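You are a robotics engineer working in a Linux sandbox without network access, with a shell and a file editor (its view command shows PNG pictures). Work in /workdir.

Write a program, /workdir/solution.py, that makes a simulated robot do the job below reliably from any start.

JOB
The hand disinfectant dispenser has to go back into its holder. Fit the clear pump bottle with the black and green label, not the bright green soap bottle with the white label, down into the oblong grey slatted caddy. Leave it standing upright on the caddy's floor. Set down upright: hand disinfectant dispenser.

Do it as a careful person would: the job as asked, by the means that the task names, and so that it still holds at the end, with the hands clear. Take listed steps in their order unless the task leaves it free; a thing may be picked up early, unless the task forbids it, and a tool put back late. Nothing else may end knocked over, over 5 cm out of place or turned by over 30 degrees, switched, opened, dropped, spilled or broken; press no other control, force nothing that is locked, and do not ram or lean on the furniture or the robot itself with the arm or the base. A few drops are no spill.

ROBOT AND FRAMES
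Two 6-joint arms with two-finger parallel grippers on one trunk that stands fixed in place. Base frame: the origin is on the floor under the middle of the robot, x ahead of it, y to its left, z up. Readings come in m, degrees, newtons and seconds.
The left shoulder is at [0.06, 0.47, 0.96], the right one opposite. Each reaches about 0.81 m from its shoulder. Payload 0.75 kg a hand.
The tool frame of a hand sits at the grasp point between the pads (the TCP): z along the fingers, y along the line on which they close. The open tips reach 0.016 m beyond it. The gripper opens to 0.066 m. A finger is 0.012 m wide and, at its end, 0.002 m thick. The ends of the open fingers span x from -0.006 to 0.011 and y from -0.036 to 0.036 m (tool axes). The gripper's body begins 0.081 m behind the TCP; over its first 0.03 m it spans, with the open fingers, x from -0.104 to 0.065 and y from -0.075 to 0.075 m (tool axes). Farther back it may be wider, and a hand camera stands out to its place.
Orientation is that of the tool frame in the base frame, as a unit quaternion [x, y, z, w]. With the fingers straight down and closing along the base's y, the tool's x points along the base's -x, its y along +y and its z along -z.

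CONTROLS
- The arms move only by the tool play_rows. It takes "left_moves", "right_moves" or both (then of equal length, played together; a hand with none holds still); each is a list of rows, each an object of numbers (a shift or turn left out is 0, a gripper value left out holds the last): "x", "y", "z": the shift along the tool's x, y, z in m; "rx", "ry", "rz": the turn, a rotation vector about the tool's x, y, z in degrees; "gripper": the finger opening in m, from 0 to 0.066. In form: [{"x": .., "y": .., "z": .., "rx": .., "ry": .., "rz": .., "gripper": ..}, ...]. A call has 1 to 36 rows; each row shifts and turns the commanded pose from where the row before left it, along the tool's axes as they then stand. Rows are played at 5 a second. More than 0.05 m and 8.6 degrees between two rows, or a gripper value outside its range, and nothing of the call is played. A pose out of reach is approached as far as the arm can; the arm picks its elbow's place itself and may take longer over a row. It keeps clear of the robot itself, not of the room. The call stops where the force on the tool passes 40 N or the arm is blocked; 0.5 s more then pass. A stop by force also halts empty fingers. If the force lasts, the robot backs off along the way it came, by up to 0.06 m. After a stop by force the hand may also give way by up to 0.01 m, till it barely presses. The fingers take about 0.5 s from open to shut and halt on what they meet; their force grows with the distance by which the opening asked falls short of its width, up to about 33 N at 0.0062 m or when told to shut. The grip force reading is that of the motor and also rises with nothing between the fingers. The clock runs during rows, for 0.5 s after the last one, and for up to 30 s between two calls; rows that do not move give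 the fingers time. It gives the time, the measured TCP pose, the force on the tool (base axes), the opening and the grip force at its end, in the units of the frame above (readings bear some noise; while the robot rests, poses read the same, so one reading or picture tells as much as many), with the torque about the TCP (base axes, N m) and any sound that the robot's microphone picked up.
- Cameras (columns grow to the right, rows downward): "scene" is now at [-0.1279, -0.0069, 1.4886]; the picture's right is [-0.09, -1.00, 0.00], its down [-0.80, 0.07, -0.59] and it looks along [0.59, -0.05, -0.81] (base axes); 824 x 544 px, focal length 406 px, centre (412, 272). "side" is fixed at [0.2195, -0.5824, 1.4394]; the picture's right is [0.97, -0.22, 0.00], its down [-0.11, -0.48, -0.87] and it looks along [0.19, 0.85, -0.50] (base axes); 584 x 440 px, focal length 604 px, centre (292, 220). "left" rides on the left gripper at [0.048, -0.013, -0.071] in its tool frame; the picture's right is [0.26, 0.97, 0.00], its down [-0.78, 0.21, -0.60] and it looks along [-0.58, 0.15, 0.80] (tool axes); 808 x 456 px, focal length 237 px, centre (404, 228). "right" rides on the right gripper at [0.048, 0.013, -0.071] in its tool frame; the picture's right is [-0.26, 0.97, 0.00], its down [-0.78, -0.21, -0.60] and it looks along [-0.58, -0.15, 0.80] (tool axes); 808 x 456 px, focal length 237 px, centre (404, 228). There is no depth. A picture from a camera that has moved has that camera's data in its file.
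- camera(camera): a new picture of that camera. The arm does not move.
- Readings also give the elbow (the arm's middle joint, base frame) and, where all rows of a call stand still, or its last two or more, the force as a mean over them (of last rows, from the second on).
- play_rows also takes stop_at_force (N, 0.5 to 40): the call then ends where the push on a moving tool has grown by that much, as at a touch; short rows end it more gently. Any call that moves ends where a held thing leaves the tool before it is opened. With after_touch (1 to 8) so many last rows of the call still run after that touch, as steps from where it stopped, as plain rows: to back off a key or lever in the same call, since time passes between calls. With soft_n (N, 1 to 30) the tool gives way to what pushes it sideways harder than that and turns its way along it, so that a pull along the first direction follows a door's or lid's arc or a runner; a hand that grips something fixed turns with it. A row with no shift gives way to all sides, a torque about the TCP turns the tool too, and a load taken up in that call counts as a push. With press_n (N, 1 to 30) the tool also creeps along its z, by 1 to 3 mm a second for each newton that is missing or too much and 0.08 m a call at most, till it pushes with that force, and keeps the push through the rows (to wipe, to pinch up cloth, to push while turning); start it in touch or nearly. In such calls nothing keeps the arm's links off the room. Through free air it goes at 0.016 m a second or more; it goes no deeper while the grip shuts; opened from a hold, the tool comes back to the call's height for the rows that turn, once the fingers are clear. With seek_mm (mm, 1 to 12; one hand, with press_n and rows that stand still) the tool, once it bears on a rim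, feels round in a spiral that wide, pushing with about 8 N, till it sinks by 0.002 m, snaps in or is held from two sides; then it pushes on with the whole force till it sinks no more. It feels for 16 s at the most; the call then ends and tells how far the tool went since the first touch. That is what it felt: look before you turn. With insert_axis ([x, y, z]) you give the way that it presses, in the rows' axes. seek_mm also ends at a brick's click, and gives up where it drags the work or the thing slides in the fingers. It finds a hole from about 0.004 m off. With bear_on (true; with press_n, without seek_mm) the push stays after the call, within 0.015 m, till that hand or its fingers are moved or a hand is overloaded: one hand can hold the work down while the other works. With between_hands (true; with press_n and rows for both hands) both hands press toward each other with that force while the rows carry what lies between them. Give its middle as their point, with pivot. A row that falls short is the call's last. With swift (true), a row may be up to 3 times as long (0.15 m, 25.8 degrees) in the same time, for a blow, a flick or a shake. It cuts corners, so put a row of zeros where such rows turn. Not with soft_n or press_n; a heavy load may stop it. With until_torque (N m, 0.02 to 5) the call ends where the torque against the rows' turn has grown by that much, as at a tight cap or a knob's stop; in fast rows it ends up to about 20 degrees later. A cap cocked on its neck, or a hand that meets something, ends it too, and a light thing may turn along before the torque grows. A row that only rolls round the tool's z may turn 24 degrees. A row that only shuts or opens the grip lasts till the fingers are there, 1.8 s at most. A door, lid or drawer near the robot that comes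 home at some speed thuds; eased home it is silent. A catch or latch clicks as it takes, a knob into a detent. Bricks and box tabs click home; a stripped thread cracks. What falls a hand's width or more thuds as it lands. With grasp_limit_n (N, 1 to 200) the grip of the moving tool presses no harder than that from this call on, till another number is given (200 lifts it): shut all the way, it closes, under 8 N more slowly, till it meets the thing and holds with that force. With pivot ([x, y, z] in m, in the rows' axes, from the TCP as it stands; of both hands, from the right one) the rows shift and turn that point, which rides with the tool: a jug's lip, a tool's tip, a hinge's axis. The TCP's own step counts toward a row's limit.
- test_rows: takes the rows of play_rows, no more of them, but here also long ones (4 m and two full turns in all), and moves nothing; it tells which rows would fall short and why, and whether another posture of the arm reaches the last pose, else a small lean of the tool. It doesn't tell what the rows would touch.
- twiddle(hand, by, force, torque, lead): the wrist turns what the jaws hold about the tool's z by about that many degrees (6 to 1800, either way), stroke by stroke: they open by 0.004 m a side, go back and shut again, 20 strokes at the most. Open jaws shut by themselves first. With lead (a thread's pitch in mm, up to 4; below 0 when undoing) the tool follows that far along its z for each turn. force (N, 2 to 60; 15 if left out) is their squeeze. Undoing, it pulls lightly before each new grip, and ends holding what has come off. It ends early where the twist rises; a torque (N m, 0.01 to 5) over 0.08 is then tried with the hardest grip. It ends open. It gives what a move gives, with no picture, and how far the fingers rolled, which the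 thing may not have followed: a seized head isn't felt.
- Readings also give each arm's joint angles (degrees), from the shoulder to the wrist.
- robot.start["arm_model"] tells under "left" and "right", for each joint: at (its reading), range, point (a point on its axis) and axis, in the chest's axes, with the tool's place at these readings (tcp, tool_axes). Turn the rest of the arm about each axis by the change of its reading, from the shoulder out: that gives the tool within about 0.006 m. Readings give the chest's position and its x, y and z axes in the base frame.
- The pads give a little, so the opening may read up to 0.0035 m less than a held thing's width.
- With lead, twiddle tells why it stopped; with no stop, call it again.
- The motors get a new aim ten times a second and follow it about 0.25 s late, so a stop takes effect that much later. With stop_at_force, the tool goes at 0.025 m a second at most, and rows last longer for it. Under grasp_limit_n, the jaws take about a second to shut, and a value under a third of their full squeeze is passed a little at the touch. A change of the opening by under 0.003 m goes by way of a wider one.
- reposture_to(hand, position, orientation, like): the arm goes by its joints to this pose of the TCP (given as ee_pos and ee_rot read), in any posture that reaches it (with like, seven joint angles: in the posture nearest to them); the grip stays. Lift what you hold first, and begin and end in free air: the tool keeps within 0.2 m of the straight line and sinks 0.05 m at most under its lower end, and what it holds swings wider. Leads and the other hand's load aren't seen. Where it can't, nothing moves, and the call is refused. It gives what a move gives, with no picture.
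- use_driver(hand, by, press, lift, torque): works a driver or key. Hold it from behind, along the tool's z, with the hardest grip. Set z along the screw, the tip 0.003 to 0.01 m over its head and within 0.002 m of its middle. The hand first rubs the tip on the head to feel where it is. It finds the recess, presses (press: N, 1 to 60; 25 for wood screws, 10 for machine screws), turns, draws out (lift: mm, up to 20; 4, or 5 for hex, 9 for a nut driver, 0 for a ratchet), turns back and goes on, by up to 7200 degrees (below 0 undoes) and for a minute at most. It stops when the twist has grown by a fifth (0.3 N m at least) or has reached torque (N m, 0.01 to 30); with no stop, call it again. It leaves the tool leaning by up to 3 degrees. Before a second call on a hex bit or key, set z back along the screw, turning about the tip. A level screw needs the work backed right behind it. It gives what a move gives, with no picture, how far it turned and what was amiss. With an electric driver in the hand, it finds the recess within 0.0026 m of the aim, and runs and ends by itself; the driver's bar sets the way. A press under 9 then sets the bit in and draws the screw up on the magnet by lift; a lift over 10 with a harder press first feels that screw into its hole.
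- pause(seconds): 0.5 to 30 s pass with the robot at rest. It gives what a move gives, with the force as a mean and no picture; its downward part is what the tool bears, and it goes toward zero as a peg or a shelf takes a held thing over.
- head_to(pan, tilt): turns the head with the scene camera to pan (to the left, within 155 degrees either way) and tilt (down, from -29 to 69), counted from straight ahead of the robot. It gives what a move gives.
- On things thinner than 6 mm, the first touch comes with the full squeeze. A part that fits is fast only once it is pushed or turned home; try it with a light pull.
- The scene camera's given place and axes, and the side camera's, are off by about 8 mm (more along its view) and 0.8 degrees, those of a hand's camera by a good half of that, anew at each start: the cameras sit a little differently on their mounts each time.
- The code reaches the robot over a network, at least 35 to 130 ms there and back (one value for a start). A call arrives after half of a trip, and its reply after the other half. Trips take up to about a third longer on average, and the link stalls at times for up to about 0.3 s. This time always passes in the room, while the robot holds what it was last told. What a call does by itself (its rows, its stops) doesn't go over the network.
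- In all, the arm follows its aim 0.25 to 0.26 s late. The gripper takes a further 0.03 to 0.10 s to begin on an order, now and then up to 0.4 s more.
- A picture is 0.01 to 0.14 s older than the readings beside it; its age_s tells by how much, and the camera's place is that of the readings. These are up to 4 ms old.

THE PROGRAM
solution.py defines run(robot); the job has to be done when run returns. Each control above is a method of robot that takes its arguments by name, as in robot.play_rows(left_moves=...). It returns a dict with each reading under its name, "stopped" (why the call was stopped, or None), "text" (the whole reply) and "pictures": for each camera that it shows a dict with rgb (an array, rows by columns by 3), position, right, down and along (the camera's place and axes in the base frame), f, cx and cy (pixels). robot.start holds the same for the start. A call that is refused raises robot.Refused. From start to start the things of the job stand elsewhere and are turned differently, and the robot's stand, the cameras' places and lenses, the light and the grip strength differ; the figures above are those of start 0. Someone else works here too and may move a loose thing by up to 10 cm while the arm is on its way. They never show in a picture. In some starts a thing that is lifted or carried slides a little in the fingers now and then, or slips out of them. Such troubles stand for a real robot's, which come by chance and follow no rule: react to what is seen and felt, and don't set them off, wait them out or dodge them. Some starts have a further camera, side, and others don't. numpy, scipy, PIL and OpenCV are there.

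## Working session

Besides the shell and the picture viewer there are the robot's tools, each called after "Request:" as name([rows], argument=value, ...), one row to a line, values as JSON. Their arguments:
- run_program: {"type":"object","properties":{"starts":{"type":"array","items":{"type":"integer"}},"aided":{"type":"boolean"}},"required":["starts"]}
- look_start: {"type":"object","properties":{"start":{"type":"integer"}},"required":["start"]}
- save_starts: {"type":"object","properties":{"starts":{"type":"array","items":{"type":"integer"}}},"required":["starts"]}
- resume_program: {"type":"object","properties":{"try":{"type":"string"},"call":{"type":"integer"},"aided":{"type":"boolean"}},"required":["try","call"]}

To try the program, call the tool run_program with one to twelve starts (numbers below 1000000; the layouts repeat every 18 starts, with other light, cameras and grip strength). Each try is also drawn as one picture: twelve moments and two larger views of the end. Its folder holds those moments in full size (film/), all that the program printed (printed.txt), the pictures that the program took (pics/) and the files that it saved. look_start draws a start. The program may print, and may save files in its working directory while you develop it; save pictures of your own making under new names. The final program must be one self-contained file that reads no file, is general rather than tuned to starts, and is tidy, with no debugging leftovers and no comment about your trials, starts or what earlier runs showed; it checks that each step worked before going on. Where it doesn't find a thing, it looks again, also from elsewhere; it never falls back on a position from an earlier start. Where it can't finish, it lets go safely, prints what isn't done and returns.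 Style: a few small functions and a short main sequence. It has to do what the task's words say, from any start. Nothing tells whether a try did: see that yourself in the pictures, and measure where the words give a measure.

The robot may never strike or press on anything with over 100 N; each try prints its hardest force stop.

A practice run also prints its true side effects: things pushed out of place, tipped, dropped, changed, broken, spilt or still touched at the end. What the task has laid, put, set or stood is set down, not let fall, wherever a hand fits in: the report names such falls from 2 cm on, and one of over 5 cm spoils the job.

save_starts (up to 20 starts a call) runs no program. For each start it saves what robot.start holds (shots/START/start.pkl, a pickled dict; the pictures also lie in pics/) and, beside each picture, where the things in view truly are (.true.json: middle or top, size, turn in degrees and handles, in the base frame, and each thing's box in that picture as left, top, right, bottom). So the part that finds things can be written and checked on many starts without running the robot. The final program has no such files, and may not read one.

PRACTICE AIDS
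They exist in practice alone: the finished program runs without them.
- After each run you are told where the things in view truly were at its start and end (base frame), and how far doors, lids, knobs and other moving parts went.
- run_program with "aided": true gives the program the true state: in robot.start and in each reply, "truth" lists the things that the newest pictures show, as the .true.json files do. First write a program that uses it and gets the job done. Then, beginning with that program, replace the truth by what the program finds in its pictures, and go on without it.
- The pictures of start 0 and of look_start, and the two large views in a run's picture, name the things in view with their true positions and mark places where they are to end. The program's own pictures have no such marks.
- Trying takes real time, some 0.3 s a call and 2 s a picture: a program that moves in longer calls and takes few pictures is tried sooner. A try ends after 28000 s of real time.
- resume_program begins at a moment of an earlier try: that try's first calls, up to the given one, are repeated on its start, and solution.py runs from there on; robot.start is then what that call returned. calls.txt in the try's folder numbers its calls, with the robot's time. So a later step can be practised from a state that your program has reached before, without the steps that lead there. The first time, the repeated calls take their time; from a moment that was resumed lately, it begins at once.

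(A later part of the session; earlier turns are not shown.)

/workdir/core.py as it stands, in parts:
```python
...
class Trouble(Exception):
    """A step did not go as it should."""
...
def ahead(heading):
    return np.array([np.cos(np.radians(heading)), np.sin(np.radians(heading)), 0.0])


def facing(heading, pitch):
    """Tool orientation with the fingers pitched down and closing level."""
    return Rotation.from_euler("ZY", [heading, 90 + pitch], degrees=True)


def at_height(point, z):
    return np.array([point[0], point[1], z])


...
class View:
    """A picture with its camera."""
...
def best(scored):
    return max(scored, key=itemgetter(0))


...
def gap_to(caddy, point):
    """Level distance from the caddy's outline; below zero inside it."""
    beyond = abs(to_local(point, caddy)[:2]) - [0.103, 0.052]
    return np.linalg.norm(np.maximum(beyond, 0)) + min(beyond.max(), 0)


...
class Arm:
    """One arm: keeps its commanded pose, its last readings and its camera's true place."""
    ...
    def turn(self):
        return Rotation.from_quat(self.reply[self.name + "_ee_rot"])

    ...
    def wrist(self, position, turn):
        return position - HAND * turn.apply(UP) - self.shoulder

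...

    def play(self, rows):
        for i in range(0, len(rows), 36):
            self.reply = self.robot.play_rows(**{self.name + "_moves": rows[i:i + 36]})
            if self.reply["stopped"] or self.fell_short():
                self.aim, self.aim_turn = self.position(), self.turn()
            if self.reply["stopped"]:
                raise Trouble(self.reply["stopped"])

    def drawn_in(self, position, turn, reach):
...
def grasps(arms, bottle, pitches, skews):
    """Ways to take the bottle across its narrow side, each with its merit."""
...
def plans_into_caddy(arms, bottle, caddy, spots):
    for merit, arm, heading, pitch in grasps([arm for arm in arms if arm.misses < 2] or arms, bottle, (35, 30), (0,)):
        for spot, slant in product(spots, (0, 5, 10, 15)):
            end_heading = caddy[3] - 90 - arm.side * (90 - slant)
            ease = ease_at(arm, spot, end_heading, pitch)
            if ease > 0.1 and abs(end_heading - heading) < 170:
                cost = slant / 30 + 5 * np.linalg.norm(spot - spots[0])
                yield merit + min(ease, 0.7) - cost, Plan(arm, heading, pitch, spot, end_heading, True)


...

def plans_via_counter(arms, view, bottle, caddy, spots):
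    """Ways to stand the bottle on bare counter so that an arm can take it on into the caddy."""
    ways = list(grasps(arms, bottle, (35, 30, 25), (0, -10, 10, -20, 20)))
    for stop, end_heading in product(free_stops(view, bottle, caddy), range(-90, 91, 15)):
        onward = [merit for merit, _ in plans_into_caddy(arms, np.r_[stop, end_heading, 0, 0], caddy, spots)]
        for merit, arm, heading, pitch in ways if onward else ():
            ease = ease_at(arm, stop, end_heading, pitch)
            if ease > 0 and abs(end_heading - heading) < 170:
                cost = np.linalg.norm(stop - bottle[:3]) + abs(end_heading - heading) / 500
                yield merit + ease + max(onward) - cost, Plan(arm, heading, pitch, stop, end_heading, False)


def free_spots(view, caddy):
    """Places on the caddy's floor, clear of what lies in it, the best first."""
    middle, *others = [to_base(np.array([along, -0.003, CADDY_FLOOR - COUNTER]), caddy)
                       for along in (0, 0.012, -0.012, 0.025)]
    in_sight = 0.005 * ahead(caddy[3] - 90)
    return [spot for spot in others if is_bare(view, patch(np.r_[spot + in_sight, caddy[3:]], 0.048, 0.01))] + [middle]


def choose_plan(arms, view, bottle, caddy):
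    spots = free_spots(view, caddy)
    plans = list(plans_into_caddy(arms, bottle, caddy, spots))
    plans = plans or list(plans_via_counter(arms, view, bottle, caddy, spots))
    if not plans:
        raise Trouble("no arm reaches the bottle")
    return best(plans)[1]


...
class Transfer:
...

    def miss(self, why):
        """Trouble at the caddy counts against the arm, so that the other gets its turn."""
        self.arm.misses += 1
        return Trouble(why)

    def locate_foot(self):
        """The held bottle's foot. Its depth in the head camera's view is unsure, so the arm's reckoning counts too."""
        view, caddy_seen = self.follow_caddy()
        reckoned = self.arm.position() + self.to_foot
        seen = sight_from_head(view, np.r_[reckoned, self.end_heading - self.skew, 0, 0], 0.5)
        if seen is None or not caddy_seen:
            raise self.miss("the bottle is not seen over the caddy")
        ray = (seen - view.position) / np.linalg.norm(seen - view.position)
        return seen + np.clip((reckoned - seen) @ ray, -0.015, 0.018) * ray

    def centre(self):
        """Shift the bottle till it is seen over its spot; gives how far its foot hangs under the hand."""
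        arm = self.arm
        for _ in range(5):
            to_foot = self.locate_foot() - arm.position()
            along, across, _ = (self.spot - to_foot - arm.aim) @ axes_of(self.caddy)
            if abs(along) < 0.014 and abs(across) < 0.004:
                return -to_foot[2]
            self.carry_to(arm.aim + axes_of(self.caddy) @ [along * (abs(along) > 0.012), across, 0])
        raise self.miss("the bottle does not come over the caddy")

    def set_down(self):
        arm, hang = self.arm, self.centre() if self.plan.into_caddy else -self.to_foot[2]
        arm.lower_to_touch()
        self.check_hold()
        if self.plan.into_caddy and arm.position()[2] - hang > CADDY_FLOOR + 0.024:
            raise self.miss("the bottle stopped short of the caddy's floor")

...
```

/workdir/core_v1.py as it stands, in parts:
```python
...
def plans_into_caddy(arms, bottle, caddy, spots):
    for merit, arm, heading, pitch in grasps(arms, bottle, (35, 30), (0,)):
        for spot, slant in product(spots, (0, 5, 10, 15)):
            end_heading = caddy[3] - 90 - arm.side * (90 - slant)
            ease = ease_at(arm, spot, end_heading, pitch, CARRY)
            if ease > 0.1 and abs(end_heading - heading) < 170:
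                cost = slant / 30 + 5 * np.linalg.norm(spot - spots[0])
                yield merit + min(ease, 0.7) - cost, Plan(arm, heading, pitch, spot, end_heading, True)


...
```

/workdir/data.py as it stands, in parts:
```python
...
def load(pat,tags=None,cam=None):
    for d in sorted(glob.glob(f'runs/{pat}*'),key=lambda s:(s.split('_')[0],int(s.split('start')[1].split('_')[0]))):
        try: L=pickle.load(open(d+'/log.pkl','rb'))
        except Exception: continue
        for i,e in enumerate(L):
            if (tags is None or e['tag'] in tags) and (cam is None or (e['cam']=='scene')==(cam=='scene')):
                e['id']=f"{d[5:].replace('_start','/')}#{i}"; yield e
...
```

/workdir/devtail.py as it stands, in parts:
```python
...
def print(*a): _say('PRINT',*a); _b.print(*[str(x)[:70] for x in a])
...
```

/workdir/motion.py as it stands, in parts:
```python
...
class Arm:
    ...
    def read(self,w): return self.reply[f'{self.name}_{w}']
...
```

```bash
cd /workdir && cat > t41.py <<'E'
import pickle,types,numpy as np,time
import core as C, core_v6 as O
np.set_printoptions(suppress=True,precision=3,linewidth=200)
st=pickle.load(open('shots/3/start.pkl','rb')); r=types.SimpleNamespace(start=st)
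X=sorted(pickle.load(open('t40.pkl','rb')),key=lambda t:(t[0]%18,t[0]))
for s,pic,b,c in X:
    o=[]
    for M in (O,C):
        A=[M.Arm(r,n) for n in('left','right')]; v=M.View(pic); spots=M.free_spots(v,c)
        via=list(M.plans_via_counter(A,v,b,c,spots))
        if via:
            m,p=M.best(via); o.append(f'{len(via):4d} {m:5.2f} {p.arm.name[0]} {p.heading:4.0f}/{p.pitch} {p.spot[:2]} {p.end_heading:3.0f}')
        else: o.append('none'.ljust(40))
    d=list(C.plans_into_caddy(A,b,c,spots)); t='-'
    if d:
        m,p=C.best(d); sp=lambda q,h:np.linalg.norm(p.arm.wrist(C.at_height(q,C.CARRY),C.facing(h,p.pitch)))
        t=f'{p.arm.name[0].upper()} {m:.2f} {sp(b,p.heading):.3f} {sp(p.spot,p.end_heading):.3f}'
    print(f'{s%18:2d}',s,b[[0,1]],f'{b[3]:4.0f}',t.ljust(19),'|',o[0],'|',o[1] if o[1][5:]!=o[0][5:] else 'same')
E
python t41.py
```

```text
 0 216 [0.418 0.16 ]   79 L 1.10 0.462 0.564  | 1485  2.93 l -101/35 [0.418 0.313] -90 | same
 0 234 [0.423 0.163]   76 L 1.12 0.482 0.565  | 1772  2.98 l -104/35 [0.423 0.27 ] -90 | same
 1 217 [0.378 0.007]   24 R 1.70 0.494 0.539  |  355  3.34 r   24/30 [0.378 0.128]  45 |  520  3.62 r   24/35 [0.378 0.078]  30
 1 235 [ 0.354 -0.   ]   22 R 1.70 0.483 0.515  |  507  3.47 r   22/35 [0.354 0.125]  45 |  674  3.61 r   22/35 [0.354 0.075]  30
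 2 200 [0.468 0.135]   38 L 0.97 0.556 0.565  | 1744  2.88 l   38/35 [0.413 0.23 ]  30 | 2263  2.92 l   38/35 [0.413 0.18 ]  30
 2 218 [0.445 0.108]   38 R 1.50 0.571 0.497  | 1353  2.70 l   38/35 [0.394 0.21 ]  30 | 2026  3.43 r   38/30 [0.394 0.11 ]  45
 2 236 [0.453 0.108]   36 R 1.37 0.576 0.499  | 1350  2.74 l   36/35 [0.398 0.209]  30 | 2135  3.30 r   36/30 [0.398 0.109]  45
 3 201 [0.525 0.08 ]   44 R 1.13 0.584 0.514  |   84  2.67 r   44/30 [0.436 0.113]  45 |  298  3.02 r   44/30 [0.436 0.063]  30
 3 219 [0.573 0.091]   46 -                   |    5  1.00 r   46/25 [0.48 0.12]  60 |   18  2.03 r   46/25 [0.48 0.07]  30
 3 237 [0.551 0.091]   45 R 0.57 0.608 0.541  | none                                     |  100  2.53 r   45/25 [0.463 0.073]  30
 4 202 [0.361 0.224]   -4 L 1.70 0.348 0.560  | 1125  3.56 l   -4/35 [0.361 0.356]   0 | 1740  3.67 l   -4/35 [0.361 0.206]   0
 4 220 [0.377 0.235]  353 L 1.57 0.343 0.567  | 1140  3.43 l   -7/35 [0.377 0.36 ]   0 | 1755  3.53 l   -7/35 [0.377 0.21 ]   0
 4 238 [0.366 0.242]  354 L 1.70 0.335 0.556  | 1140  3.56 l   -6/35 [0.366 0.369]   0 | 1765  3.67 l   -6/35 [0.366 0.219]   0
 5 203 [0.329 0.245]  359 L 1.26 0.315 0.565  | 1275  3.50 l   -1/35 [0.329 0.075]  15 | same
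 5 221 [0.297 0.219]    3 L 1.47 0.345 0.563  | 1060  3.49 l    3/35 [0.297 0.057]  15 | same
 5 239 [0.324 0.24 ]  359 L 1.27 0.317 0.564  | 1260  3.50 l   -1/35 [0.324 0.071]  15 | same
 6 204 [0.289 0.166]  291 L 1.46 0.314 0.565  | 1157  3.34 l  -69/35 [0.289 0.28 ] -75 | 1361  3.65 l  -69/35 [0.289 0.13 ] -75
 6 222 [0.29  0.144]  291 R 1.39 0.575 0.501  | 1155  2.84 l  -69/35 [0.29  0.255] -75 | same
 6 240 [0.294 0.153]  291 L 1.16 0.307 0.565  | 1174  3.05 l  -69/35 [0.294 0.263] -75 | same
 7 205 [0.496 0.293]   31 L 1.39 0.451 0.568  | 1065  3.27 l   31/35 [0.496 0.175]  30 | 2815  3.37 l   31/35 [0.496 0.275]  30
 7 223 [0.496 0.292]   30 L 1.35 0.448 0.569  | 1050  3.23 l   30/35 [0.496 0.17 ]  30 | 2600  3.33 l   30/35 [0.496 0.27 ]  30
 7 241 [0.524 0.288]   28 L 0.94 0.454 0.571  | 1035  2.82 l   28/35 [0.524 0.165]  30 | 2740  2.92 l   28/35 [0.524 0.265]  30
 8 206 [0.553 0.208]  176 L 1.31 0.468 0.571  | 1235  3.19 l   -4/35 [0.441 0.22 ]   0 | 1855  3.26 l   -4/35 [0.553 0.17 ]   0
 8 224 [0.559 0.194]  176 L 1.14 0.466 0.570  | 1415  3.01 l   -4/35 [0.444 0.21 ]   0 | 2030  3.10 l   -4/35 [0.559 0.16 ]   0
 8 242 [0.574 0.207]  176 L 1.03 0.469 0.568  | 1420  2.90 l   -4/35 [0.457 0.215]   0 | 2035  2.98 l   -4/35 [0.574 0.165]   0
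 9 207 [0.356 0.07 ]  188 R 1.57 0.578 0.482  | 2100  2.90 l    8/35 [0.356 0.163] -90 | same
 9 225 [0.367 0.077]  188 R 1.38 0.585 0.497  | 1540  2.34 l    8/35 [0.367 0.217]  15 | 1730  2.69 l    8/35 [0.367 0.167] -90
 9 243 [0.364 0.06 ]  187 R 1.69 0.573 0.483  |  135  2.84 l    7/35 [0.38  0.151] -90 |  251  3.06 l    7/35 [0.364 0.151] -90
10 208 [0.429 0.174]  120 L 1.47 0.391 0.562  | 1524  3.36 l  -60/35 [0.429 0.282] -60 | 2112  3.45 l  -60/35 [0.409 0.182] -60
10 226 [0.441 0.141]  122 L 0.81 0.398 0.566  | 1080  2.70 l  -58/35 [0.441 0.293] -60 | 2340  3.54 l  -58/35 [0.405 0.093] -90
10 244 [0.45  0.168]  121 L 1.15 0.393 0.570  | 1038  2.99 l  -59/35 [0.45  0.324] -60 | 1945  3.11 l  -59/35 [0.416 0.174] -60
11 209 [0.372 0.138]  241 R 1.40 0.563 0.545  | none                                     |  715  3.62 l -119/35 [0.372 0.119] -90
11 227 [0.377 0.143]  246 R 1.44 0.569 0.546  |  366  3.52 l -114/35 [0.377 0.013] -90 |  926  3.62 l -114/35 [0.377 0.113] -90
11 245 [0.37  0.145]  243 R 1.41 0.568 0.546  |  376  3.52 l -117/35 [0.37  0.018] -90 |  944  3.62 l -117/35 [0.37  0.118] -90
12 210 [0.424 0.127]  236 R 1.48 0.578 0.503  | 1251  3.33 r   56/35 [0.424 0.016]  75 | 1611  3.38 r   56/35 [0.424 0.066]  75
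12 228 [0.434 0.129]  235 R 1.40 0.584 0.510  | 1185  3.26 r   55/35 [0.434 0.019]  75 | 1360  3.31 r   55/35 [0.434 0.069]  75
12 246 [0.422 0.122]  232 R 1.53 0.574 0.496  | 1155  3.38 r   52/35 [0.422 0.023]  30 | 1470  3.43 r   52/35 [0.422 0.073]  75
13 211 [0.397 0.111]   32 R 1.62 0.576 0.510  | 1746  2.66 l   32/35 [0.397 0.252]  30 | 1932  2.71 l   32/35 [0.397 0.202]  30
13 229 [0.389 0.126]   32 R 1.46 0.573 0.502  | 2328  3.10 l   32/35 [0.389 0.224]  30 | same
13 247 [0.375 0.119]   31 R 1.61 0.576 0.497  | 1758  3.07 l   31/35 [0.375 0.263]  30 | 1944  3.12 l   31/35 [0.375 0.213]  30
14 212 [0.311 0.254]    6 L 1.44 0.320 0.565  |  985  3.38 l    6/35 [0.355 0.13 ] -90 | 1450  3.40 l    6/35 [0.311 0.23 ]   0
14 230 [0.305 0.243]  365 L 1.40 0.324 0.566  |  975  3.38 l    5/35 [0.348 0.119] -90 | same
15 213 [0.536 0.271]  216 L 1.70 0.502 0.546  | 1230  3.57 l   36/35 [0.465 0.183]  30 | 1890  3.65 l   36/35 [0.536 0.233]  30
15 231 [0.527 0.258]  214 L 1.70 0.500 0.545  | 1215  3.58 l   34/35 [0.456 0.176]  30 | 1870  3.66 l   34/35 [0.527 0.226]  30
16 214 [0.557 0.126]  339 L 0.15 0.483 0.588  | 1525  2.70 l  -21/35 [0.457 0.114]  30 | same
16 232 [0.549 0.131]  342 L 0.49 0.476 0.578  | 1245  2.44 l  -18/35 [0.454 0.224]   0 | 2160  2.61 l  -18/35 [0.454 0.124]  30
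17 215 [0.429 0.213]  275 -                   |  675  3.54 l  -85/35 [0.429 0.062] -90 | same
17 233 [0.424 0.212]  277 -                   |  495  3.55 l  -83/35 [0.424 0.071] -90 | same
```

```bash
cd /workdir && cat core.py devtail.py > solution.py
```

```text
(no output)
```

Request:
run_program(starts=[237,225,219,228], aided=true)

```text
start 237: the program ran to its end; ended at 48 s after 39 calls; force stops 0; side effects: none; picture: runs/041_start237/film.png
truly, at the start (base frame, m): hand disinfectant bottle middle [0.537, 0.083, 0.974], turned 44.0 degrees; sink caddy top [0.51, -0.13, 0.907], turned -90.0 degrees; steel wool tuft middle [0.508, -0.194, 0.915], turned -90.0 degrees; sink caddy middle [0.51, -0.13, 0.926], turned -90.0 degrees; drip tray middle [0.51, -0.13, 0.908], turned -90.0 degrees; disinfectant pump middle [0.535, 0.074, 1.065], slid to -0.0 (shut 0.0, open 0.009); teaspoon middle [0.62, 0.74, 0.907], turned -80.0 degrees; mug middle [0.66, 0.58, 0.947], turned -120.0 degrees; measuring jug middle [0.665, 0.95, 0.972], turned -70.0 degrees; store cupboard drawer middle [0.6, -0.142, 0.777], slid to 0.0 (shut 0.0, open 0.595)
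truly, at the end (base frame, m): hand disinfectant bottle middle [0.516, -0.127, 0.981], turned 88.0 degrees; sink caddy top [0.51, -0.13, 0.907], turned -90.0 degrees; sink plug middle [0.41, -0.65, 0.913], turned -90.0 degrees; mug middle [0.66, 0.58, 0.947], turned -120.0 degrees; dish brush middle [0.59, 0.37, 0.92], turned -90.0 degrees; teaspoon middle [0.62, 0.74, 0.907], turned -80.0 degrees
truly, parts that move: disinfectant pump slides from 0 (shut) to 9 (open) mm: -0 at the start, -0 to -0 on the way, -0 at the end; store cupboard drawer slides from 0 (shut) to 595 (open) mm: 0 at the start, 0 to 0 on the way, 0 at the end; pan cupboard drawer slides from 0 (shut) to 595 (open) mm: 0 at the start, 0 to 0 on the way, 0 at the end
The dispenser stands in the caddy.

start 225: the program ran to its end; ended at 53 s after 44 calls; force stops 0; side effects: none; picture: runs/041_start225/film.png
truly, at the start (base frame, m): hand disinfectant bottle middle [0.365, 0.072, 0.974], turned -172.0 degrees; sink caddy top [0.46, -0.13, 0.907], turned -90.0 degrees; disinfectant pump middle [0.371, 0.078, 1.065], slid to -0.0 (shut 0.0, open 0.009); steel wool tuft middle [0.458, -0.194, 0.915], turned -90.0 degrees; sink caddy middle [0.46, -0.13, 0.926], turned -90.0 degrees; drip tray middle [0.46, -0.13, 0.908], turned -90.0 degrees; store cupboard drawer middle [0.55, -0.142, 0.777], slid to 0.0 (shut 0.0, open 0.595); dish brush middle [0.54, 0.37, 0.92], turned -90.0 degrees; rubber glove middle [0.673, -0.339, 0.914]
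truly, at the end (base frame, m): hand disinfectant bottle middle [0.467, -0.123, 0.981], turned -95.0 degrees; sink caddy top [0.46, -0.13, 0.907], turned -90.0 degrees; sink plug middle [0.36, -0.65, 0.913], turned -90.0 degrees; mug middle [0.61, 0.58, 0.947], turned -120.0 degrees; dish brush middle [0.54, 0.37, 0.92], turned -90.0 degrees; teaspoon middle [0.57, 0.74, 0.907], turned -80.0 degrees; rubber glove middle [0.657, -0.415, 0.924]
truly, parts that move: disinfectant pump slides from 0 (shut) to 9 (open) mm: -0 at the start, -0 to -0 on the way, -0 at the end; store cupboard drawer slides from 0 (shut) to 595 (open) mm: 0 at the start, 0 to 0 on the way, 0 at the end
The dispenser stands in the caddy.

start 219: the program ran to its end; ended at 93 s after 71 calls; force stops 0; side effects: none; picture: runs/041_start219/film.png
truly, at the start (base frame, m): hand disinfectant bottle middle [0.537, 0.083, 0.974], turned 44.0 degrees; sink caddy top [0.51, -0.13, 0.907], turned -90.0 degrees; sink caddy middle [0.51, -0.13, 0.926], turned -90.0 degrees; steel wool tuft middle [0.508, -0.194, 0.915], turned -90.0 degrees; drip tray middle [0.51, -0.13, 0.908], turned -90.0 degrees; teaspoon middle [0.62, 0.74, 0.907], turned -80.0 degrees; disinfectant pump middle [0.535, 0.074, 1.065], slid to -0.0 (shut 0.0, open 0.009); mug middle [0.66, 0.58, 0.947], turned -120.0 degrees; measuring jug middle [0.665, 0.95, 0.972], turned -70.0 degrees
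truly, at the end (base frame, m): hand disinfectant bottle middle [0.519, -0.12, 0.981], turned 88.0 degrees; sink caddy top [0.51, -0.13, 0.907], turned -90.0 degrees; sink plug middle [0.41, -0.65, 0.913], turned -90.0 degrees; mug middle [0.66, 0.58, 0.947], turned -120.0 degrees; dish brush middle [0.59, 0.37, 0.92], turned -90.0 degrees
truly, parts that move: disinfectant pump slides from 0 (shut) to 9 (open) mm: -0 at the start, -0 to -0 on the way, -0 at the end; store cupboard drawer slides from 0 (shut) to 595 (open) mm: 0 at the start, 0 to 0 on the way, 0 at the end; pan cupboard drawer slides from 0 (shut) to 595 (open) mm: 0 at the start, 0 to 0 on the way, 0 at the end
The dispenser stands in the caddy.

start 228: the program ran to its end; ended at 82 s after 63 calls; force stops 0; side effects: none; picture: runs/041_start228/film.png
truly, at the start (base frame, m): hand disinfectant bottle middle [0.431, 0.126, 0.974], turned -127.0 degrees; sink caddy top [0.51, -0.23, 0.907], turned -90.0 degrees; disinfectant pump middle [0.431, 0.135, 1.065], slid to -0.0 (shut 0.0, open 0.009); sink caddy middle [0.51, -0.23, 0.926], turned -90.0 degrees; teaspoon middle [0.62, 0.64, 0.907], turned -80.0 degrees; drip tray middle [0.51, -0.23, 0.908], turned -90.0 degrees; steel wool tuft middle [0.508, -0.295, 0.915], turned -90.0 degrees; measuring jug middle [0.665, 0.85, 0.972], turned -70.0 degrees; mug middle [0.66, 0.48, 0.947], turned -120.0 degrees; tumbler middle [0.76, 0.67, 0.946], turned -90.0 degrees
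truly, at the end (base frame, m): hand disinfectant bottle middle [0.514, -0.218, 0.981], turned -91.0 degrees; sink caddy top [0.51, -0.23, 0.907], turned -90.0 degrees; sink plug middle [0.41, -0.75, 0.913], turned -90.0 degrees; disinfectant pump middle [0.509, -0.211, 1.072], slid to -0.0 (shut 0.0, open 0.009); steel wool tuft middle [0.508, -0.295, 0.915], turned -90.0 degrees; teaspoon middle [0.62, 0.64, 0.907], turned -80.0 degrees; mug middle [0.66, 0.48, 0.947], turned -120.0 degrees
truly, parts that move: disinfectant pump slides from 0 (shut) to 9 (open) mm: -0 at the start, -0 to -0 on the way, -0 at the end; store cupboard drawer slides from 0 (shut) to 595 (open) mm: 0 at the start, 0 to 0 on the way, 0 at the end; pan cupboard drawer slides from 0 (shut) to 595 (open) mm: 0 at the start, 0 to 0 on the way, 0 at the end
Trouble: the bottle slid in the fingers
The dispenser stands in the caddy.
```

```bash
cd /workdir && cp core.py solution.py; for s in 237 225 219 228; do echo == $s; grep -E "PLAN|carry_to|PRINT|put_back" runs/041_start$s/say.txt | cut -c1-130; done
```

```text
== 237
PLAN right 44.532 30.0 [ 0.526 -0.115  0.907] 90.289 1.0
16 23.2s r carry_to [0.534 0.067 1.044] err [  3.   4. -38.] F [ -1.  -1. -11.] w 0.0469
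17 24.4s r carry_to [0.541 0.032 1.072] err [  4.   5. -28.] F [24. 22.  3.] w 0.0469
18 25.6s r carry_to [ 0.534 -0.021  1.065] err [  4.   4. -25.] F [19. 15. -1.] w 0.0469
19 26.8s r carry_to [ 0.527 -0.073  1.066] err [  4.   4. -22.] F [22. 14.  0.] w 0.0469
20 27.9s r carry_to [ 0.519 -0.128  1.065] err [  3.   1. -13.] F [ 7.  3. -1.] w 0.0469
PRINT The dispenser stands in the caddy.
== 225
PLAN right 8.178 35.0 [ 0.466 -0.121  0.907] 90.276 1.0
16 24.8s r carry_to [0.379 0.058 1.059] err [  0.   4. -23.] F [ -2.  -5. -10.] w 0.0467
17 26.0s r carry_to [0.4   0.024 1.064] err [  1.   5. -21.] F [ 9. 23.  1.] w 0.0467
18 27.1s r carry_to [ 0.42  -0.016  1.063] err [  2.   5. -20.] F [10. 19.  0.] w 0.0467
19 28.3s r carry_to [ 0.441 -0.056  1.064] err [  2.   4. -18.] F [14. 14. -2.] w 0.0467
20 29.4s r carry_to [ 0.456 -0.1    1.069] err [-2. -0. -1.] F [-15.  -8.  -5.] w 0.0467
21 30.6s r carry_to [ 0.475 -0.14   1.061] err [-3. -1. -2.] F [-16.  -6.  -5.] w 0.0467
23 31.9s r carry_to [ 0.463 -0.121  1.062] err [  2.  -2. -17.] F [ 7.  2. -5.] w 0.0467
PRINT The dispenser stands in the caddy.
== 219
PLAN left 24.241 30.0 [0.48 0.07 0.9 ] 15.0 0.0
16 24.1s l carry_to [0.532 0.09  1.043] err [  3.  -5. -39.] F [ 3. -2. -9.] w 0.0525
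17 25.4s l carry_to [0.493 0.068 1.068] err [  3.  -6. -33.] F [ 16. -27.   2.] w 0.0525
18 26.6s l carry_to [0.446 0.058 1.063] err [  2.  -5. -32.] F [ 10. -25.   2.] w 0.0525
PLAN right 23.115 30.0 [ 0.544 -0.118  0.907] 89.554 1.0
45 64.8s r carry_to [0.461 0.053 1.049] err [  2.   3. -33.] F [ -0.  -0. -11.] w 0.0473
46 66.2s r carry_to [0.478 0.008 1.072] err [  3.   4. -23.] F [13. 20.  2.] w 0.0473
47 67.5s r carry_to [ 0.496 -0.038  1.065] err [  5.   5. -21.] F [16. 15. -1.] w 0.0473
48 68.7s r carry_to [ 0.505 -0.091  1.068] err [-2. -2. -2.] F [-16.  -9.  -7.] w 0.0473
49 69.9s r carry_to [ 0.52  -0.136  1.062] err [-2. -0. -2.] F [-20.  -6.  -6.] w 0.0473
51 71.2s r carry_to [ 0.518 -0.125  1.062] err [-2. -3. -2.] F [-18.  -7.  -5.] w 0.0473
PRINT The dispenser stands in the caddy.
== 228
PLAN right 55.143 35.0 [ 0.514 -0.219  0.907] 89.896 1.0
16 24.4s r carry_to [0.426 0.127 1.047] err [  2.   4. -35.] F [ -3.  -5. -12.] w 0.0474
17 26.2s r carry_to [0.442 0.085 1.075] err [  1.   4. -22.] F [12. 17.  2.] w 0.0219
PRINT Trouble: the bottle slid in the fingers
18 27.0s r put_back [0.442 0.085 1.075] err [  2.   4. -24.] F [-1.  1. -8.] w 0.0219
PLAN right 53.477 35.0 [ 0.514 -0.219  0.907] 90.113 1.0
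35 51.4s r carry_to [0.437 0.101 1.052] err [  1.   3. -27.] F [ -5.  -6. -12.] w 0.0471
36 52.8s r carry_to [0.451 0.051 1.064] err [  3.   6. -25.] F [18. 23.  4.] w 0.0471
37 54.1s r carry_to [ 0.464 -0.003  1.067] err [  4.   4. -20.] F [12. 14. -1.] w 0.0471
38 55.5s r carry_to [ 0.477 -0.056  1.062] err [  5.   3. -20.] F [18. 14.  1.] w 0.0471
39 56.7s r carry_to [ 0.489 -0.11   1.064] err [  5.   2. -18.] F [20. 11.  1.] w 0.0471
40 58.0s r carry_to [ 0.497 -0.165  1.064] err [ 1. -0. -6.] F [ 3.  2. -0.] w 0.0471
41 59.4s r carry_to [ 0.505 -0.217  1.064] err [-3.  0. -4.] F [-20.  -3.  -8.] w 0.0471
PRINT The dispenser stands in the caddy.
```

```bash
cd /workdir && python - <<'E'
s=open('core.py').read()
def rep(a,b):
    global s
    assert s.count(a)==1,a
    s=s.replace(a,b)
rep('''grasps([arm for arm in arms if arm.misses < 2] or arms, bottle, (35, 30), (0,))''','''grasps(arms, bottle, (35, 30), (0,))''')
rep('''def plans_via_counter(arms, view, bottle, caddy, spots):
    """Ways to stand the bottle on bare counter so that an arm can take it on into the caddy."""''','''def plans_via_counter(arms, placers, view, bottle, caddy, spots):
    """Ways to stand the bottle on bare counter so that one of the placers can take it on into the caddy."""''')
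rep('''plans_into_caddy(arms, np.r_[stop''','''plans_into_caddy(placers, np.r_[stop''')
rep('''    spots = free_spots(view, caddy)
    plans = list(plans_into_caddy(arms, bottle, caddy, spots))
    plans = plans or list(plans_via_counter(arms, view, bottle, caddy, spots))
    if not plans:
        raise Trouble("no arm reaches the bottle")
    return best(plans)[1]
''','''    """Straight into the caddy if that can be, and rather by an arm that has not missed twice."""
    spots = free_spots(view, caddy)
    for placers in ([arm for arm in arms if arm.misses < 2], arms):
        plans = list(plans_into_caddy(placers, bottle, caddy, spots))
        plans = plans or list(plans_via_counter(arms, placers, view, bottle, caddy, spots))
        if plans:
            return best(plans)[1]
    raise Trouble("no arm can take the bottle to the caddy")
''')
rep('''            if self.reply["stopped"]:
                raise Trouble(self.reply["stopped"])
''','''            if self.reply["stopped"]:
                raise self.miss(self.reply["stopped"])
''')
rep('''    def miss(self, why):
        """Trouble at the caddy counts against the arm, so that the other gets its turn."""
        self.arm.misses += 1
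        return Trouble(why)

''','')
rep('''    def play(self, rows):
''','''    def miss(self, why):
        """Trouble that counts against this arm, so that the other gets its turn."""
        self.misses += 1
        return Trouble(why)

    def play(self, rows):
''')
rep('raise self.miss("the bottle is not seen over','raise self.arm.miss("the bottle is not seen over')
rep('raise self.miss("the bottle does not come','raise arm.miss("the bottle does not come')
rep('raise self.miss("the bottle stopped short','raise arm.miss("the bottle stopped short')
open('core.py','w').write(s)
E
cat > t42.py <<'E'
import pickle,types,numpy as np,time,sys
import core as C
from multiprocessing import Pool
np.set_printoptions(suppress=True,precision=3,linewidth=200)
st=pickle.load(open('shots/3/start.pkl','rb')); r=types.SimpleNamespace(start=st)
X=[(s,b,c) for s,p,b,c in pickle.load(open('t40.pkl','rb'))]
C.is_bare=lambda *a:True
def one(t):
    s,b,c=t; rng=np.random.default_rng(s); o=[]
    A=[C.Arm(r,n) for n in('left','right')]
    for k in range(12):
        e=np.r_[rng.uniform(.04,.1)*C.ahead(rng.uniform(0,360)),rng.uniform(-15,15),0,0]
        B,K=(b+e,c) if k%3 else (b,c+e)
        if C.gap_to(K,B)<.04: continue
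        try: p=C.choose_plan(A,None,B,K); w='D' if p.into_caddy else 'v'
        except C.Trouble: w='-'
        o.append((w,s,'b' if k%3 else 'c',B[[0,1,3]],K[[0,1,3]]))
    return o
if __name__=='__main__':
    O=sum(Pool(2).map(one,X),[])
    print({k+w:sum(o[0]==w and o[2]==k for o in O) for k in 'bc' for w in 'Dv-'})
    for o in O:
        if o[0]=='-': print(*o)
E
time python t42.py
```

```text
{'bD': 330, 'bv': 38, 'b-': 3, 'cD': 155, 'cv': 27, 'c-': 1}
- 219 b [ 0.594  0.129 52.875] [ 0.54  -0.13  89.656]
- 219 b [ 0.626  0.151 58.364] [ 0.54  -0.13  89.656]
- 234 c [ 0.423  0.163 75.519] [  0.592  -0.031 100.462]
- 237 b [ 0.623  0.077 39.272] [ 0.523 -0.127 90.527]
real	0m18.956s
user	0m35.917s
sys	0m0.247s
```

```bash
cd /workdir && cp core.py solution.py && cp core.py core_v7.py && python -m pyflakes solution.py 2>/dev/null; python -c "import solution" && awk 'length>120' solution.py; grep -n "miss(" solution.py
```

```text
332:    def miss(self, why):
343:                raise self.miss(self.reply["stopped"])
621:            raise self.arm.miss("the bottle is not seen over the caddy")
634:        raise arm.miss("the bottle does not come over the caddy")
641:            raise arm.miss("the bottle stopped short of the caddy's floor")
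```

Request:
run_program(starts=[248,249,250,251,252,253,254,255,256,257,258,259])

```text
start 248: the program ran to its end; ended at 58 s after 44 calls; force stops 0; side effects: none; picture: runs/042_start248/film.png
truly, at the start (base frame, m): hand disinfectant bottle middle [0.307, 0.243, 0.974], turned 4.0 degrees; sink caddy top [0.46, -0.08, 0.907], turned -90.0 degrees; disinfectant pump middle [0.3, 0.237, 1.065], slid to -0.0 (shut 0.0, open 0.009); sink caddy middle [0.46, -0.08, 0.926], turned -90.0 degrees; drip tray middle [0.46, -0.08, 0.908], turned -90.0 degrees; steel wool tuft middle [0.458, -0.145, 0.915], turned -90.0 degrees; dish brush middle [0.54, 0.42, 0.92], turned -90.0 degrees; store cupboard drawer middle [0.55, -0.092, 0.777], slid to 0.0 (shut 0.0, open 0.595)
truly, at the end (base frame, m): hand disinfectant bottle middle [0.46, -0.061, 0.981], turned -83.0 degrees; sink caddy top [0.46, -0.08, 0.907], turned -90.0 degrees; sink plug middle [0.36, -0.6, 0.913], turned -90.0 degrees; dish brush middle [0.54, 0.42, 0.92], turned -90.0 degrees; mug middle [0.61, 0.63, 0.947], turned -120.0 degrees; teaspoon middle [0.57, 0.79, 0.907], turned -80.0 degrees
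truly, parts that move: disinfectant pump slides from 0 (shut) to 9 (open) mm: -0 at the start, -0 to -0 on the way, -0 at the end; store cupboard drawer slides from 0 (shut) to 595 (open) mm: 0 at the start, 0 to 0 on the way, 0 at the end; pan cupboard drawer slides from 0 (shut) to 595 (open) mm: 0 at the start, 0 to 0 on the way, 0 at the end
The dispenser stands in the caddy.

start 249: the program ran to its end; ended at 55 s after 42 calls; force stops 0; side effects: none; picture: runs/042_start249/film.png
truly, at the start (base frame, m): hand disinfectant bottle middle [0.545, 0.256, 0.974], turned -145.0 degrees; sink caddy top [0.46, -0.03, 0.907], turned -90.0 degrees; sink caddy middle [0.46, -0.03, 0.926], turned -90.0 degrees; steel wool tuft middle [0.458, -0.094, 0.915], turned -90.0 degrees; drip tray middle [0.46, -0.03, 0.908], turned -90.0 degrees; disinfectant pump middle [0.548, 0.264, 1.065], slid to -0.0 (shut 0.0, open 0.009); store cupboard drawer middle [0.55, -0.042, 0.777], slid to 0.0 (shut 0.0, open 0.595); teaspoon middle [0.57, 0.84, 0.907], turned -80.0 degrees; mug middle [0.61, 0.68, 0.947], turned -120.0 degrees
truly, at the end (base frame, m): hand disinfectant bottle middle [0.46, -0.021, 0.981], turned 89.0 degrees; sink caddy top [0.46, -0.031, 0.907], turned -90.0 degrees; sink plug middle [0.36, -0.55, 0.913], turned -90.0 degrees; dish brush middle [0.54, 0.47, 0.92], turned -90.0 degrees; mug middle [0.61, 0.68, 0.947], turned -120.0 degrees; sink plug middle [0.36, -0.85, 0.913], turned -90.0 degrees; teaspoon middle [0.57, 0.84, 0.907], turned -80.0 degrees; pan cupboard drawer middle [0.55, 0.567, 0.777], slid to 0.0 (shut 0.0, open 0.595)
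truly, parts that move: disinfectant pump slides from 0 (shut) to 9 (open) mm: -0 at the start, -0 to -0 on the way, -0 at the end; store cupboard drawer slides from 0 (shut) to 595 (open) mm: 0 at the start, 0 to 0 on the way, 0 at the end; pan cupboard drawer slides from 0 (shut) to 595 (open) mm: 0 at the start, 0 to 0 on the way, 0 at the end; soap dispenser pump slides from 0 (shut) to 13 (open) mm: -0 at the start, -0 to -0 on the way, -0 at the end; washing-up liquid flip lid turns from 0 (shut) to 150 (open) degrees: -0 at the start, -0 to -0 on the way, -0 at the end
The dispenser stands in the caddy.

start 250: the program ran to its end; ended at 57 s after 43 calls; force stops 0; side effects: none; picture: runs/042_start250/film.png
truly, at the start (base frame, m): hand disinfectant bottle middle [0.547, 0.123, 0.974], turned -26.0 degrees; sink caddy top [0.51, -0.08, 0.907], turned -90.0 degrees; steel wool tuft middle [0.508, -0.145, 0.915], turned -90.0 degrees; sink caddy middle [0.51, -0.08, 0.926], turned -90.0 degrees; drip tray middle [0.51, -0.08, 0.908], turned -90.0 degrees; disinfectant pump middle [0.538, 0.121, 1.065], slid to -0.0 (shut 0.0, open 0.009); teaspoon middle [0.62, 0.79, 0.907], turned -80.0 degrees
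truly, at the end (base frame, m): hand disinfectant bottle middle [0.512, -0.06, 0.981], turned -76.0 degrees; sink caddy top [0.51, -0.08, 0.907], turned -90.0 degrees; sink plug middle [0.41, -0.6, 0.913], turned -90.0 degrees; dish brush middle [0.59, 0.42, 0.92], turned -90.0 degrees; mug middle [0.66, 0.63, 0.947], turned -120.0 degrees
truly, parts that move: disinfectant pump slides from 0 (shut) to 9 (open) mm: -0 at the start, -0 to -0 on the way, -0 at the end; store cupboard drawer slides from 0 (shut) to 595 (open) mm: 0 at the start, 0 to 0 on the way, 0 at the end; pan cupboard drawer slides from 0 (shut) to 595 (open) mm: 0 at the start, 0 to 0 on the way, 0 at the end; washing-up liquid flip lid turns from 0 (shut) to 150 (open) degrees: -0 at the start, -0 to -0 on the way, -0 at the end
The dispenser stands in the caddy.

start 251: the program ran to its end; ended at 97 s after 76 calls; force stops 0; side effects: none; picture: runs/042_start251/film.png
truly, at the start (base frame, m): hand disinfectant bottle middle [0.405, 0.198, 0.974], turned -86.0 degrees; sink caddy top [0.46, -0.18, 0.907], turned -90.0 degrees; sink caddy middle [0.46, -0.18, 0.926], turned -90.0 degrees; drip tray middle [0.46, -0.18, 0.908], turned -90.0 degrees; steel wool tuft middle [0.458, -0.244, 0.915], turned -90.0 degrees; disinfectant pump middle [0.399, 0.205, 1.065], slid to -0.0 (shut 0.0, open 0.009); teaspoon middle [0.57, 0.69, 0.907], turned -80.0 degrees; measuring jug middle [0.615, 0.9, 0.972], turned -70.0 degrees; mug middle [0.61, 0.53, 0.947], turned -120.0 degrees; tumbler middle [0.71, 0.72, 0.946], turned -90.0 degrees; store cupboard drawer middle [0.55, -0.192, 0.777], slid to 0.0 (shut 0.0, open 0.595)
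truly, at the end (base frame, m): hand disinfectant bottle middle [0.463, -0.176, 0.981], turned -90.0 degrees; sink caddy top [0.46, -0.18, 0.907], turned -90.0 degrees; sink plug middle [0.36, -0.7, 0.913], turned -90.0 degrees; mug middle [0.61, 0.53, 0.947], turned -120.0 degrees; teaspoon middle [0.57, 0.69, 0.907], turned -80.0 degrees; disinfectant pump middle [0.458, -0.169, 1.072], slid to -0.0 (shut 0.0, open 0.009); rubber glove middle [0.657, -0.465, 0.924]; dish brush middle [0.54, 0.32, 0.92], turned -90.0 degrees; steel wool tuft middle [0.459, -0.244, 0.915], turned -90.0 degrees
truly, parts that move: disinfectant pump slides from 0 (shut) to 9 (open) mm: -0 at the start, -0 to -0 on the way, -0 at the end; store cupboard drawer slides from 0 (shut) to 595 (open) mm: 0 at the start, 0 to 0 on the way, 0 at the end; pan cupboard drawer slides from 0 (shut) to 595 (open) mm: 0 at the start, 0 to 0 on the way, 0 at the end
The dispenser stands in the caddy.

start 252: the program ran to its end; ended at 48 s after 38 calls; force stops 0; side effects: none; picture: runs/042_start252/film.png
truly, at the start (base frame, m): hand disinfectant bottle middle [0.415, 0.161, 0.974], turned 74.0 degrees; sink caddy top [0.51, -0.03, 0.907], turned -90.0 degrees; disinfectant pump middle [0.418, 0.153, 1.065], slid to -0.0 (shut 0.0, open 0.009); steel wool tuft middle [0.508, -0.095, 0.915], turned -90.0 degrees; sink caddy middle [0.51, -0.03, 0.926], turned -90.0 degrees; drip tray middle [0.51, -0.03, 0.908], turned -90.0 degrees; dish brush middle [0.59, 0.47, 0.92], turned -90.0 degrees
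truly, at the end (base frame, m): hand disinfectant bottle middle [0.51, -0.004, 0.981], turned 101.0 degrees; sink caddy top [0.51, -0.03, 0.907], turned -90.0 degrees; sink plug middle [0.41, -0.55, 0.913], turned -90.0 degrees; dish brush middle [0.59, 0.47, 0.92], turned -90.0 degrees; sink plug middle [0.41, -0.85, 0.913], turned -90.0 degrees; mug middle [0.66, 0.68, 0.947], turned -120.0 degrees
truly, parts that move: disinfectant pump slides from 0 (shut) to 9 (open) mm: -0 at the start, -0 to -0 on the way, -0 at the end; store cupboard drawer slides from 0 (shut) to 595 (open) mm: 0 at the start, 0 to 0 on the way, 0 at the end; pan cupboard drawer slides from 0 (shut) to 595 (open) mm: 0 at the start, 0 to 0 on the way, 0 at the end
The dispenser stands in the caddy.

start 253: the program ran to its end; ended at 74 s after 58 calls; force stops 0; side effects: none; picture: runs/042_start253/film.png
truly, at the start (base frame, m): hand disinfectant bottle middle [0.374, -0.002, 0.974], turned 25.0 degrees; sink caddy top [0.51, -0.13, 0.907], turned -90.0 degrees; disinfectant pump middle [0.37, -0.01, 1.065], slid to -0.0 (shut 0.0, open 0.009); steel wool tuft middle [0.508, -0.195, 0.915], turned -90.0 degrees; sink caddy middle [0.51, -0.13, 0.926], turned -90.0 degrees; drip tray middle [0.51, -0.13, 0.908], turned -90.0 degrees; dish brush middle [0.59, 0.37, 0.92], turned -90.0 degrees
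truly, at the end (base frame, m): hand disinfectant bottle middle [0.512, -0.118, 0.981], turned 90.0 degrees; sink caddy top [0.51, -0.13, 0.907], turned -90.0 degrees; sink plug middle [0.41, -0.65, 0.913], turned -90.0 degrees; mug middle [0.66, 0.58, 0.947], turned -120.0 degrees; dish brush middle [0.59, 0.37, 0.92], turned -90.0 degrees; teaspoon middle [0.62, 0.74, 0.907], turned -80.0 degrees
truly, parts that move: disinfectant pump slides from 0 (shut) to 9 (open) mm: -0 at the start, -0 to -0 on the way, -0 at the end; store cupboard drawer slides from 0 (shut) to 595 (open) mm: 0 at the start, 0 to 0 on the way, 0 at the end
Trouble: the bottle slid in the fingers
The dispenser stands in the caddy.

start 254: the program ran to its end; ended at 90 s after 57 calls; force stops 0; side effects: hand rub is still touched; hand rub pump is still touched; picture: runs/042_start254/film.png
truly, at the start (base frame, m): hand disinfectant bottle middle [0.451, 0.117, 0.974], turned 38.0 degrees; sink caddy top [0.46, -0.08, 0.907], turned -90.0 degrees; steel wool tuft middle [0.458, -0.145, 0.915], turned -90.0 degrees; sink caddy middle [0.46, -0.08, 0.926], turned -90.0 degrees; disinfectant pump middle [0.449, 0.109, 1.065], slid to -0.0 (shut 0.0, open 0.009); drip tray middle [0.46, -0.08, 0.908], turned -90.0 degrees; teaspoon middle [0.57, 0.79, 0.907], turned -80.0 degrees; mug middle [0.61, 0.63, 0.947], turned -120.0 degrees; measuring jug middle [0.615, 1.0, 0.972], turned -70.0 degrees; store cupboard drawer middle [0.55, -0.092, 0.777], slid to 0.0 (shut 0.0, open 0.595); tumbler middle [0.71, 0.82, 0.946], turned -90.0 degrees; dish brush middle [0.54, 0.42, 0.92], turned -90.0 degrees; pan cupboard drawer middle [0.55, 0.516, 0.777], slid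 to 0.0 (shut 0.0, open 0.595)
truly, at the end (base frame, m): hand disinfectant bottle middle [0.305, 0.505, 1.114], turned 45.0 degrees; sink caddy top [0.46, -0.08, 0.907], turned -90.0 degrees; disinfectant pump middle [0.318, 0.522, 1.203], slid to -0.0 (shut 0.0, open 0.009); sink plug middle [0.36, -0.6, 0.913], turned -90.0 degrees; dish brush middle [0.54, 0.42, 0.92], turned -90.0 degrees; mug middle [0.61, 0.63, 0.947], turned -120.0 degrees; teaspoon middle [0.57, 0.79, 0.907], turned -80.0 degrees
truly, parts that move: disinfectant pump slides from 0 (shut) to 9 (open) mm: -0 at the start, -0 to -0 on the way, -0 at the end; store cupboard drawer slides from 0 (shut) to 595 (open) mm: 0 at the start, 0 to 0 on the way, 0 at the end; pan cupboard drawer slides from 0 (shut) to 595 (open) mm: 0 at the start, 0 to 0 on the way, 0 at the end
Trouble: the bottle slid in the fingers
Trouble: the bottle slid in the fingers
Not done: the dispenser is not seen standing in the caddy, as the bottle or the caddy is not in sight

start 255: the program ran to its end; ended at 48 s after 39 calls; force stops 0; side effects: none; picture: runs/042_start255/film.png
truly, at the start (base frame, m): hand disinfectant bottle middle [0.537, 0.083, 0.974], turned 44.0 degrees; sink caddy top [0.51, -0.13, 0.907], turned -90.0 degrees; sink caddy middle [0.51, -0.13, 0.926], turned -90.0 degrees; drip tray middle [0.51, -0.13, 0.908], turned -90.0 degrees; steel wool tuft middle [0.508, -0.194, 0.915], turned -90.0 degrees; teaspoon middle [0.62, 0.74, 0.907], turned -80.0 degrees; disinfectant pump middle [0.535, 0.074, 1.065], slid to -0.0 (shut 0.0, open 0.009); mug middle [0.66, 0.58, 0.947], turned -120.0 degrees; measuring jug middle [0.665, 0.95, 0.972], turned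 -70.0 degrees
truly, at the end (base frame, m): hand disinfectant bottle middle [0.518, -0.128, 0.981], turned 89.0 degrees; sink caddy top [0.51, -0.13, 0.907], turned -90.0 degrees; sink plug middle [0.41, -0.65, 0.913], turned -90.0 degrees; mug middle [0.66, 0.58, 0.947], turned -120.0 degrees; dish brush middle [0.59, 0.37, 0.92], turned -90.0 degrees; teaspoon middle [0.62, 0.74, 0.907], turned -80.0 degrees
truly, parts that move: disinfectant pump slides from 0 (shut) to 9 (open) mm: -0 at the start, -0 to -0 on the way, -0 at the end; store cupboard drawer slides from 0 (shut) to 595 (open) mm: 0 at the start, 0 to 0 on the way, 0 at the end; pan cupboard drawer slides from 0 (shut) to 595 (open) mm: 0 at the start, 0 to 0 on the way, 0 at the end
The dispenser stands in the caddy.

start 256: the program ran to its end; ended at 51 s after 42 calls; force stops 0; side effects: none; picture: runs/042_start256/film.png
truly, at the start (base frame, m): hand disinfectant bottle middle [0.37, 0.233, 0.974], turned -14.0 degrees; sink caddy top [0.46, -0.03, 0.907], turned -90.0 degrees; disinfectant pump middle [0.362, 0.23, 1.065], slid to -0.0 (shut 0.0, open 0.009); sink plug middle [0.36, -0.55, 0.913], turned -90.0 degrees; sink caddy middle [0.46, -0.03, 0.926], turned -90.0 degrees; drip tray middle [0.46, -0.03, 0.908], turned -90.0 degrees; dish brush middle [0.54, 0.47, 0.92], turned -90.0 degrees; steel wool tuft middle [0.458, -0.094, 0.915], turned -90.0 degrees; rubber glove middle [0.657, -0.315, 0.924]
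truly, at the end (base frame, m): hand disinfectant bottle middle [0.458, -0.014, 0.981], turned -88.0 degrees; sink caddy top [0.46, -0.03, 0.907], turned -90.0 degrees; sink plug middle [0.36, -0.55, 0.913], turned -90.0 degrees; dish brush middle [0.54, 0.47, 0.92], turned -90.0 degrees; mug middle [0.61, 0.68, 0.947], turned -120.0 degrees; sink plug middle [0.36, -0.85, 0.913], turned -90.0 degrees
truly, parts that move: disinfectant pump slides from 0 (shut) to 9 (open) mm: -0 at the start, -0 to -0 on the way, -0 at the end; store cupboard drawer slides from 0 (shut) to 595 (open) mm: 0 at the start, 0 to 0 on the way, 0 at the end; pan cupboard drawer slides from 0 (shut) to 595 (open) mm: 0 at the start, 0 to 0 on the way, 0 at the end
The dispenser stands in the caddy.

start 257: the program ran to its end; ended at 56 s after 45 calls; force stops 0; side effects: none; picture: runs/042_start257/film.png
truly, at the start (base frame, m): hand disinfectant bottle middle [0.321, 0.233, 0.974], turned -4.0 degrees; sink caddy top [0.46, -0.08, 0.907], turned -90.0 degrees; disinfectant pump middle [0.314, 0.229, 1.065], slid to -0.0 (shut 0.0, open 0.009); sink caddy middle [0.46, -0.08, 0.926], turned -90.0 degrees; drip tray middle [0.46, -0.08, 0.908], turned -90.0 degrees; steel wool tuft middle [0.458, -0.144, 0.915], turned -90.0 degrees; dish brush middle [0.54, 0.42, 0.92], turned -90.0 degrees; store cupboard drawer middle [0.55, -0.092, 0.777], slid to 0.0 (shut 0.0, open 0.595)
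truly, at the end (base frame, m): hand disinfectant bottle middle [0.461, -0.055, 0.981], turned -89.0 degrees; sink caddy top [0.46, -0.08, 0.907], turned -90.0 degrees; sink plug middle [0.36, -0.6, 0.913], turned -90.0 degrees; dish brush middle [0.54, 0.42, 0.92], turned -90.0 degrees; mug middle [0.61, 0.63, 0.947], turned -120.0 degrees; teaspoon middle [0.57, 0.79, 0.907], turned -80.0 degrees
truly, parts that move: disinfectant pump slides from 0 (shut) to 9 (open) mm: -0 at the start, -0 to -0 on the way, -0 at the end; store cupboard drawer slides from 0 (shut) to 595 (open) mm: 0 at the start, 0 to 0 on the way, 0 at the end; pan cupboard drawer slides from 0 (shut) to 595 (open) mm: 0 at the start, 0 to 0 on the way, 0 at the end
The dispenser stands in the caddy.

start 258: the program ran to its end; ended at 84 s after 68 calls; force stops 0; side effects: none; picture: runs/042_start258/film.png
truly, at the start (base frame, m): hand disinfectant bottle middle [0.29, 0.157, 0.974], turned -70.0 degrees; sink caddy top [0.46, -0.08, 0.907], turned -90.0 degrees; disinfectant pump middle [0.283, 0.162, 1.065], slid to -0.0 (shut 0.0, open 0.009); sink caddy middle [0.46, -0.08, 0.926], turned -90.0 degrees; steel wool tuft middle [0.458, -0.145, 0.915], turned -90.0 degrees; drip tray middle [0.46, -0.08, 0.908], turned -90.0 degrees; dish brush middle [0.54, 0.42, 0.92], turned -90.0 degrees; store cupboard drawer middle [0.55, -0.092, 0.777], slid to 0.0 (shut 0.0, open 0.595)
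truly, at the end (base frame, m): hand disinfectant bottle middle [0.466, -0.068, 0.981], turned -80.0 degrees; sink caddy top [0.46, -0.08, 0.907], turned -90.0 degrees; sink plug middle [0.36, -0.6, 0.913], turned -90.0 degrees; dish brush middle [0.54, 0.42, 0.92], turned -90.0 degrees; mug middle [0.61, 0.63, 0.947], turned -120.0 degrees; teaspoon middle [0.57, 0.79, 0.907], turned -80.0 degrees
truly, parts that move: disinfectant pump slides from 0 (shut) to 9 (open) mm: -0 at the start, -0 to -0 on the way, -0 at the end; store cupboard drawer slides from 0 (shut) to 595 (open) mm: 0 at the start, 0 to 0 on the way, 0 at the end
Trouble: the bottle slid in the fingers
The dispenser stands in the caddy.

start 259: the program ran to its end; ended at 49 s after 42 calls; force stops 0; side effects: none; picture: runs/042_start259/film.png
truly, at the start (base frame, m): hand disinfectant bottle middle [0.508, 0.291, 0.974], turned 30.0 degrees; sink caddy top [0.51, -0.03, 0.907], turned -90.0 degrees; disinfectant pump middle [0.504, 0.283, 1.065], slid to -0.0 (shut 0.0, open 0.009); steel wool tuft middle [0.508, -0.094, 0.915], turned -90.0 degrees; sink caddy middle [0.51, -0.03, 0.926], turned -90.0 degrees; dish brush middle [0.59, 0.47, 0.92], turned -90.0 degrees; drip tray middle [0.51, -0.03, 0.908], turned -90.0 degrees
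truly, at the end (base frame, m): hand disinfectant bottle middle [0.509, -0.011, 0.981], turned -76.0 degrees; sink caddy top [0.51, -0.03, 0.907], turned -90.0 degrees; sink plug middle [0.41, -0.55, 0.913], turned -90.0 degrees; dish brush middle [0.59, 0.47, 0.92], turned -90.0 degrees; sink plug middle [0.41, -0.85, 0.913], turned -90.0 degrees; mug middle [0.66, 0.68, 0.947], turned -120.0 degrees
truly, parts that move: disinfectant pump slides from 0 (shut) to 9 (open) mm: -0 at the start, -0 to -0 on the way, -0 at the end; store cupboard drawer slides from 0 (shut) to 595 (open) mm: 0 at the start, 0 to 0 on the way, 0 at the end; pan cupboard drawer slides from 0 (shut) to 595 (open) mm: 0 at the start, 0 to 0 on the way, 0 at the end
The dispenser stands in the caddy.
```

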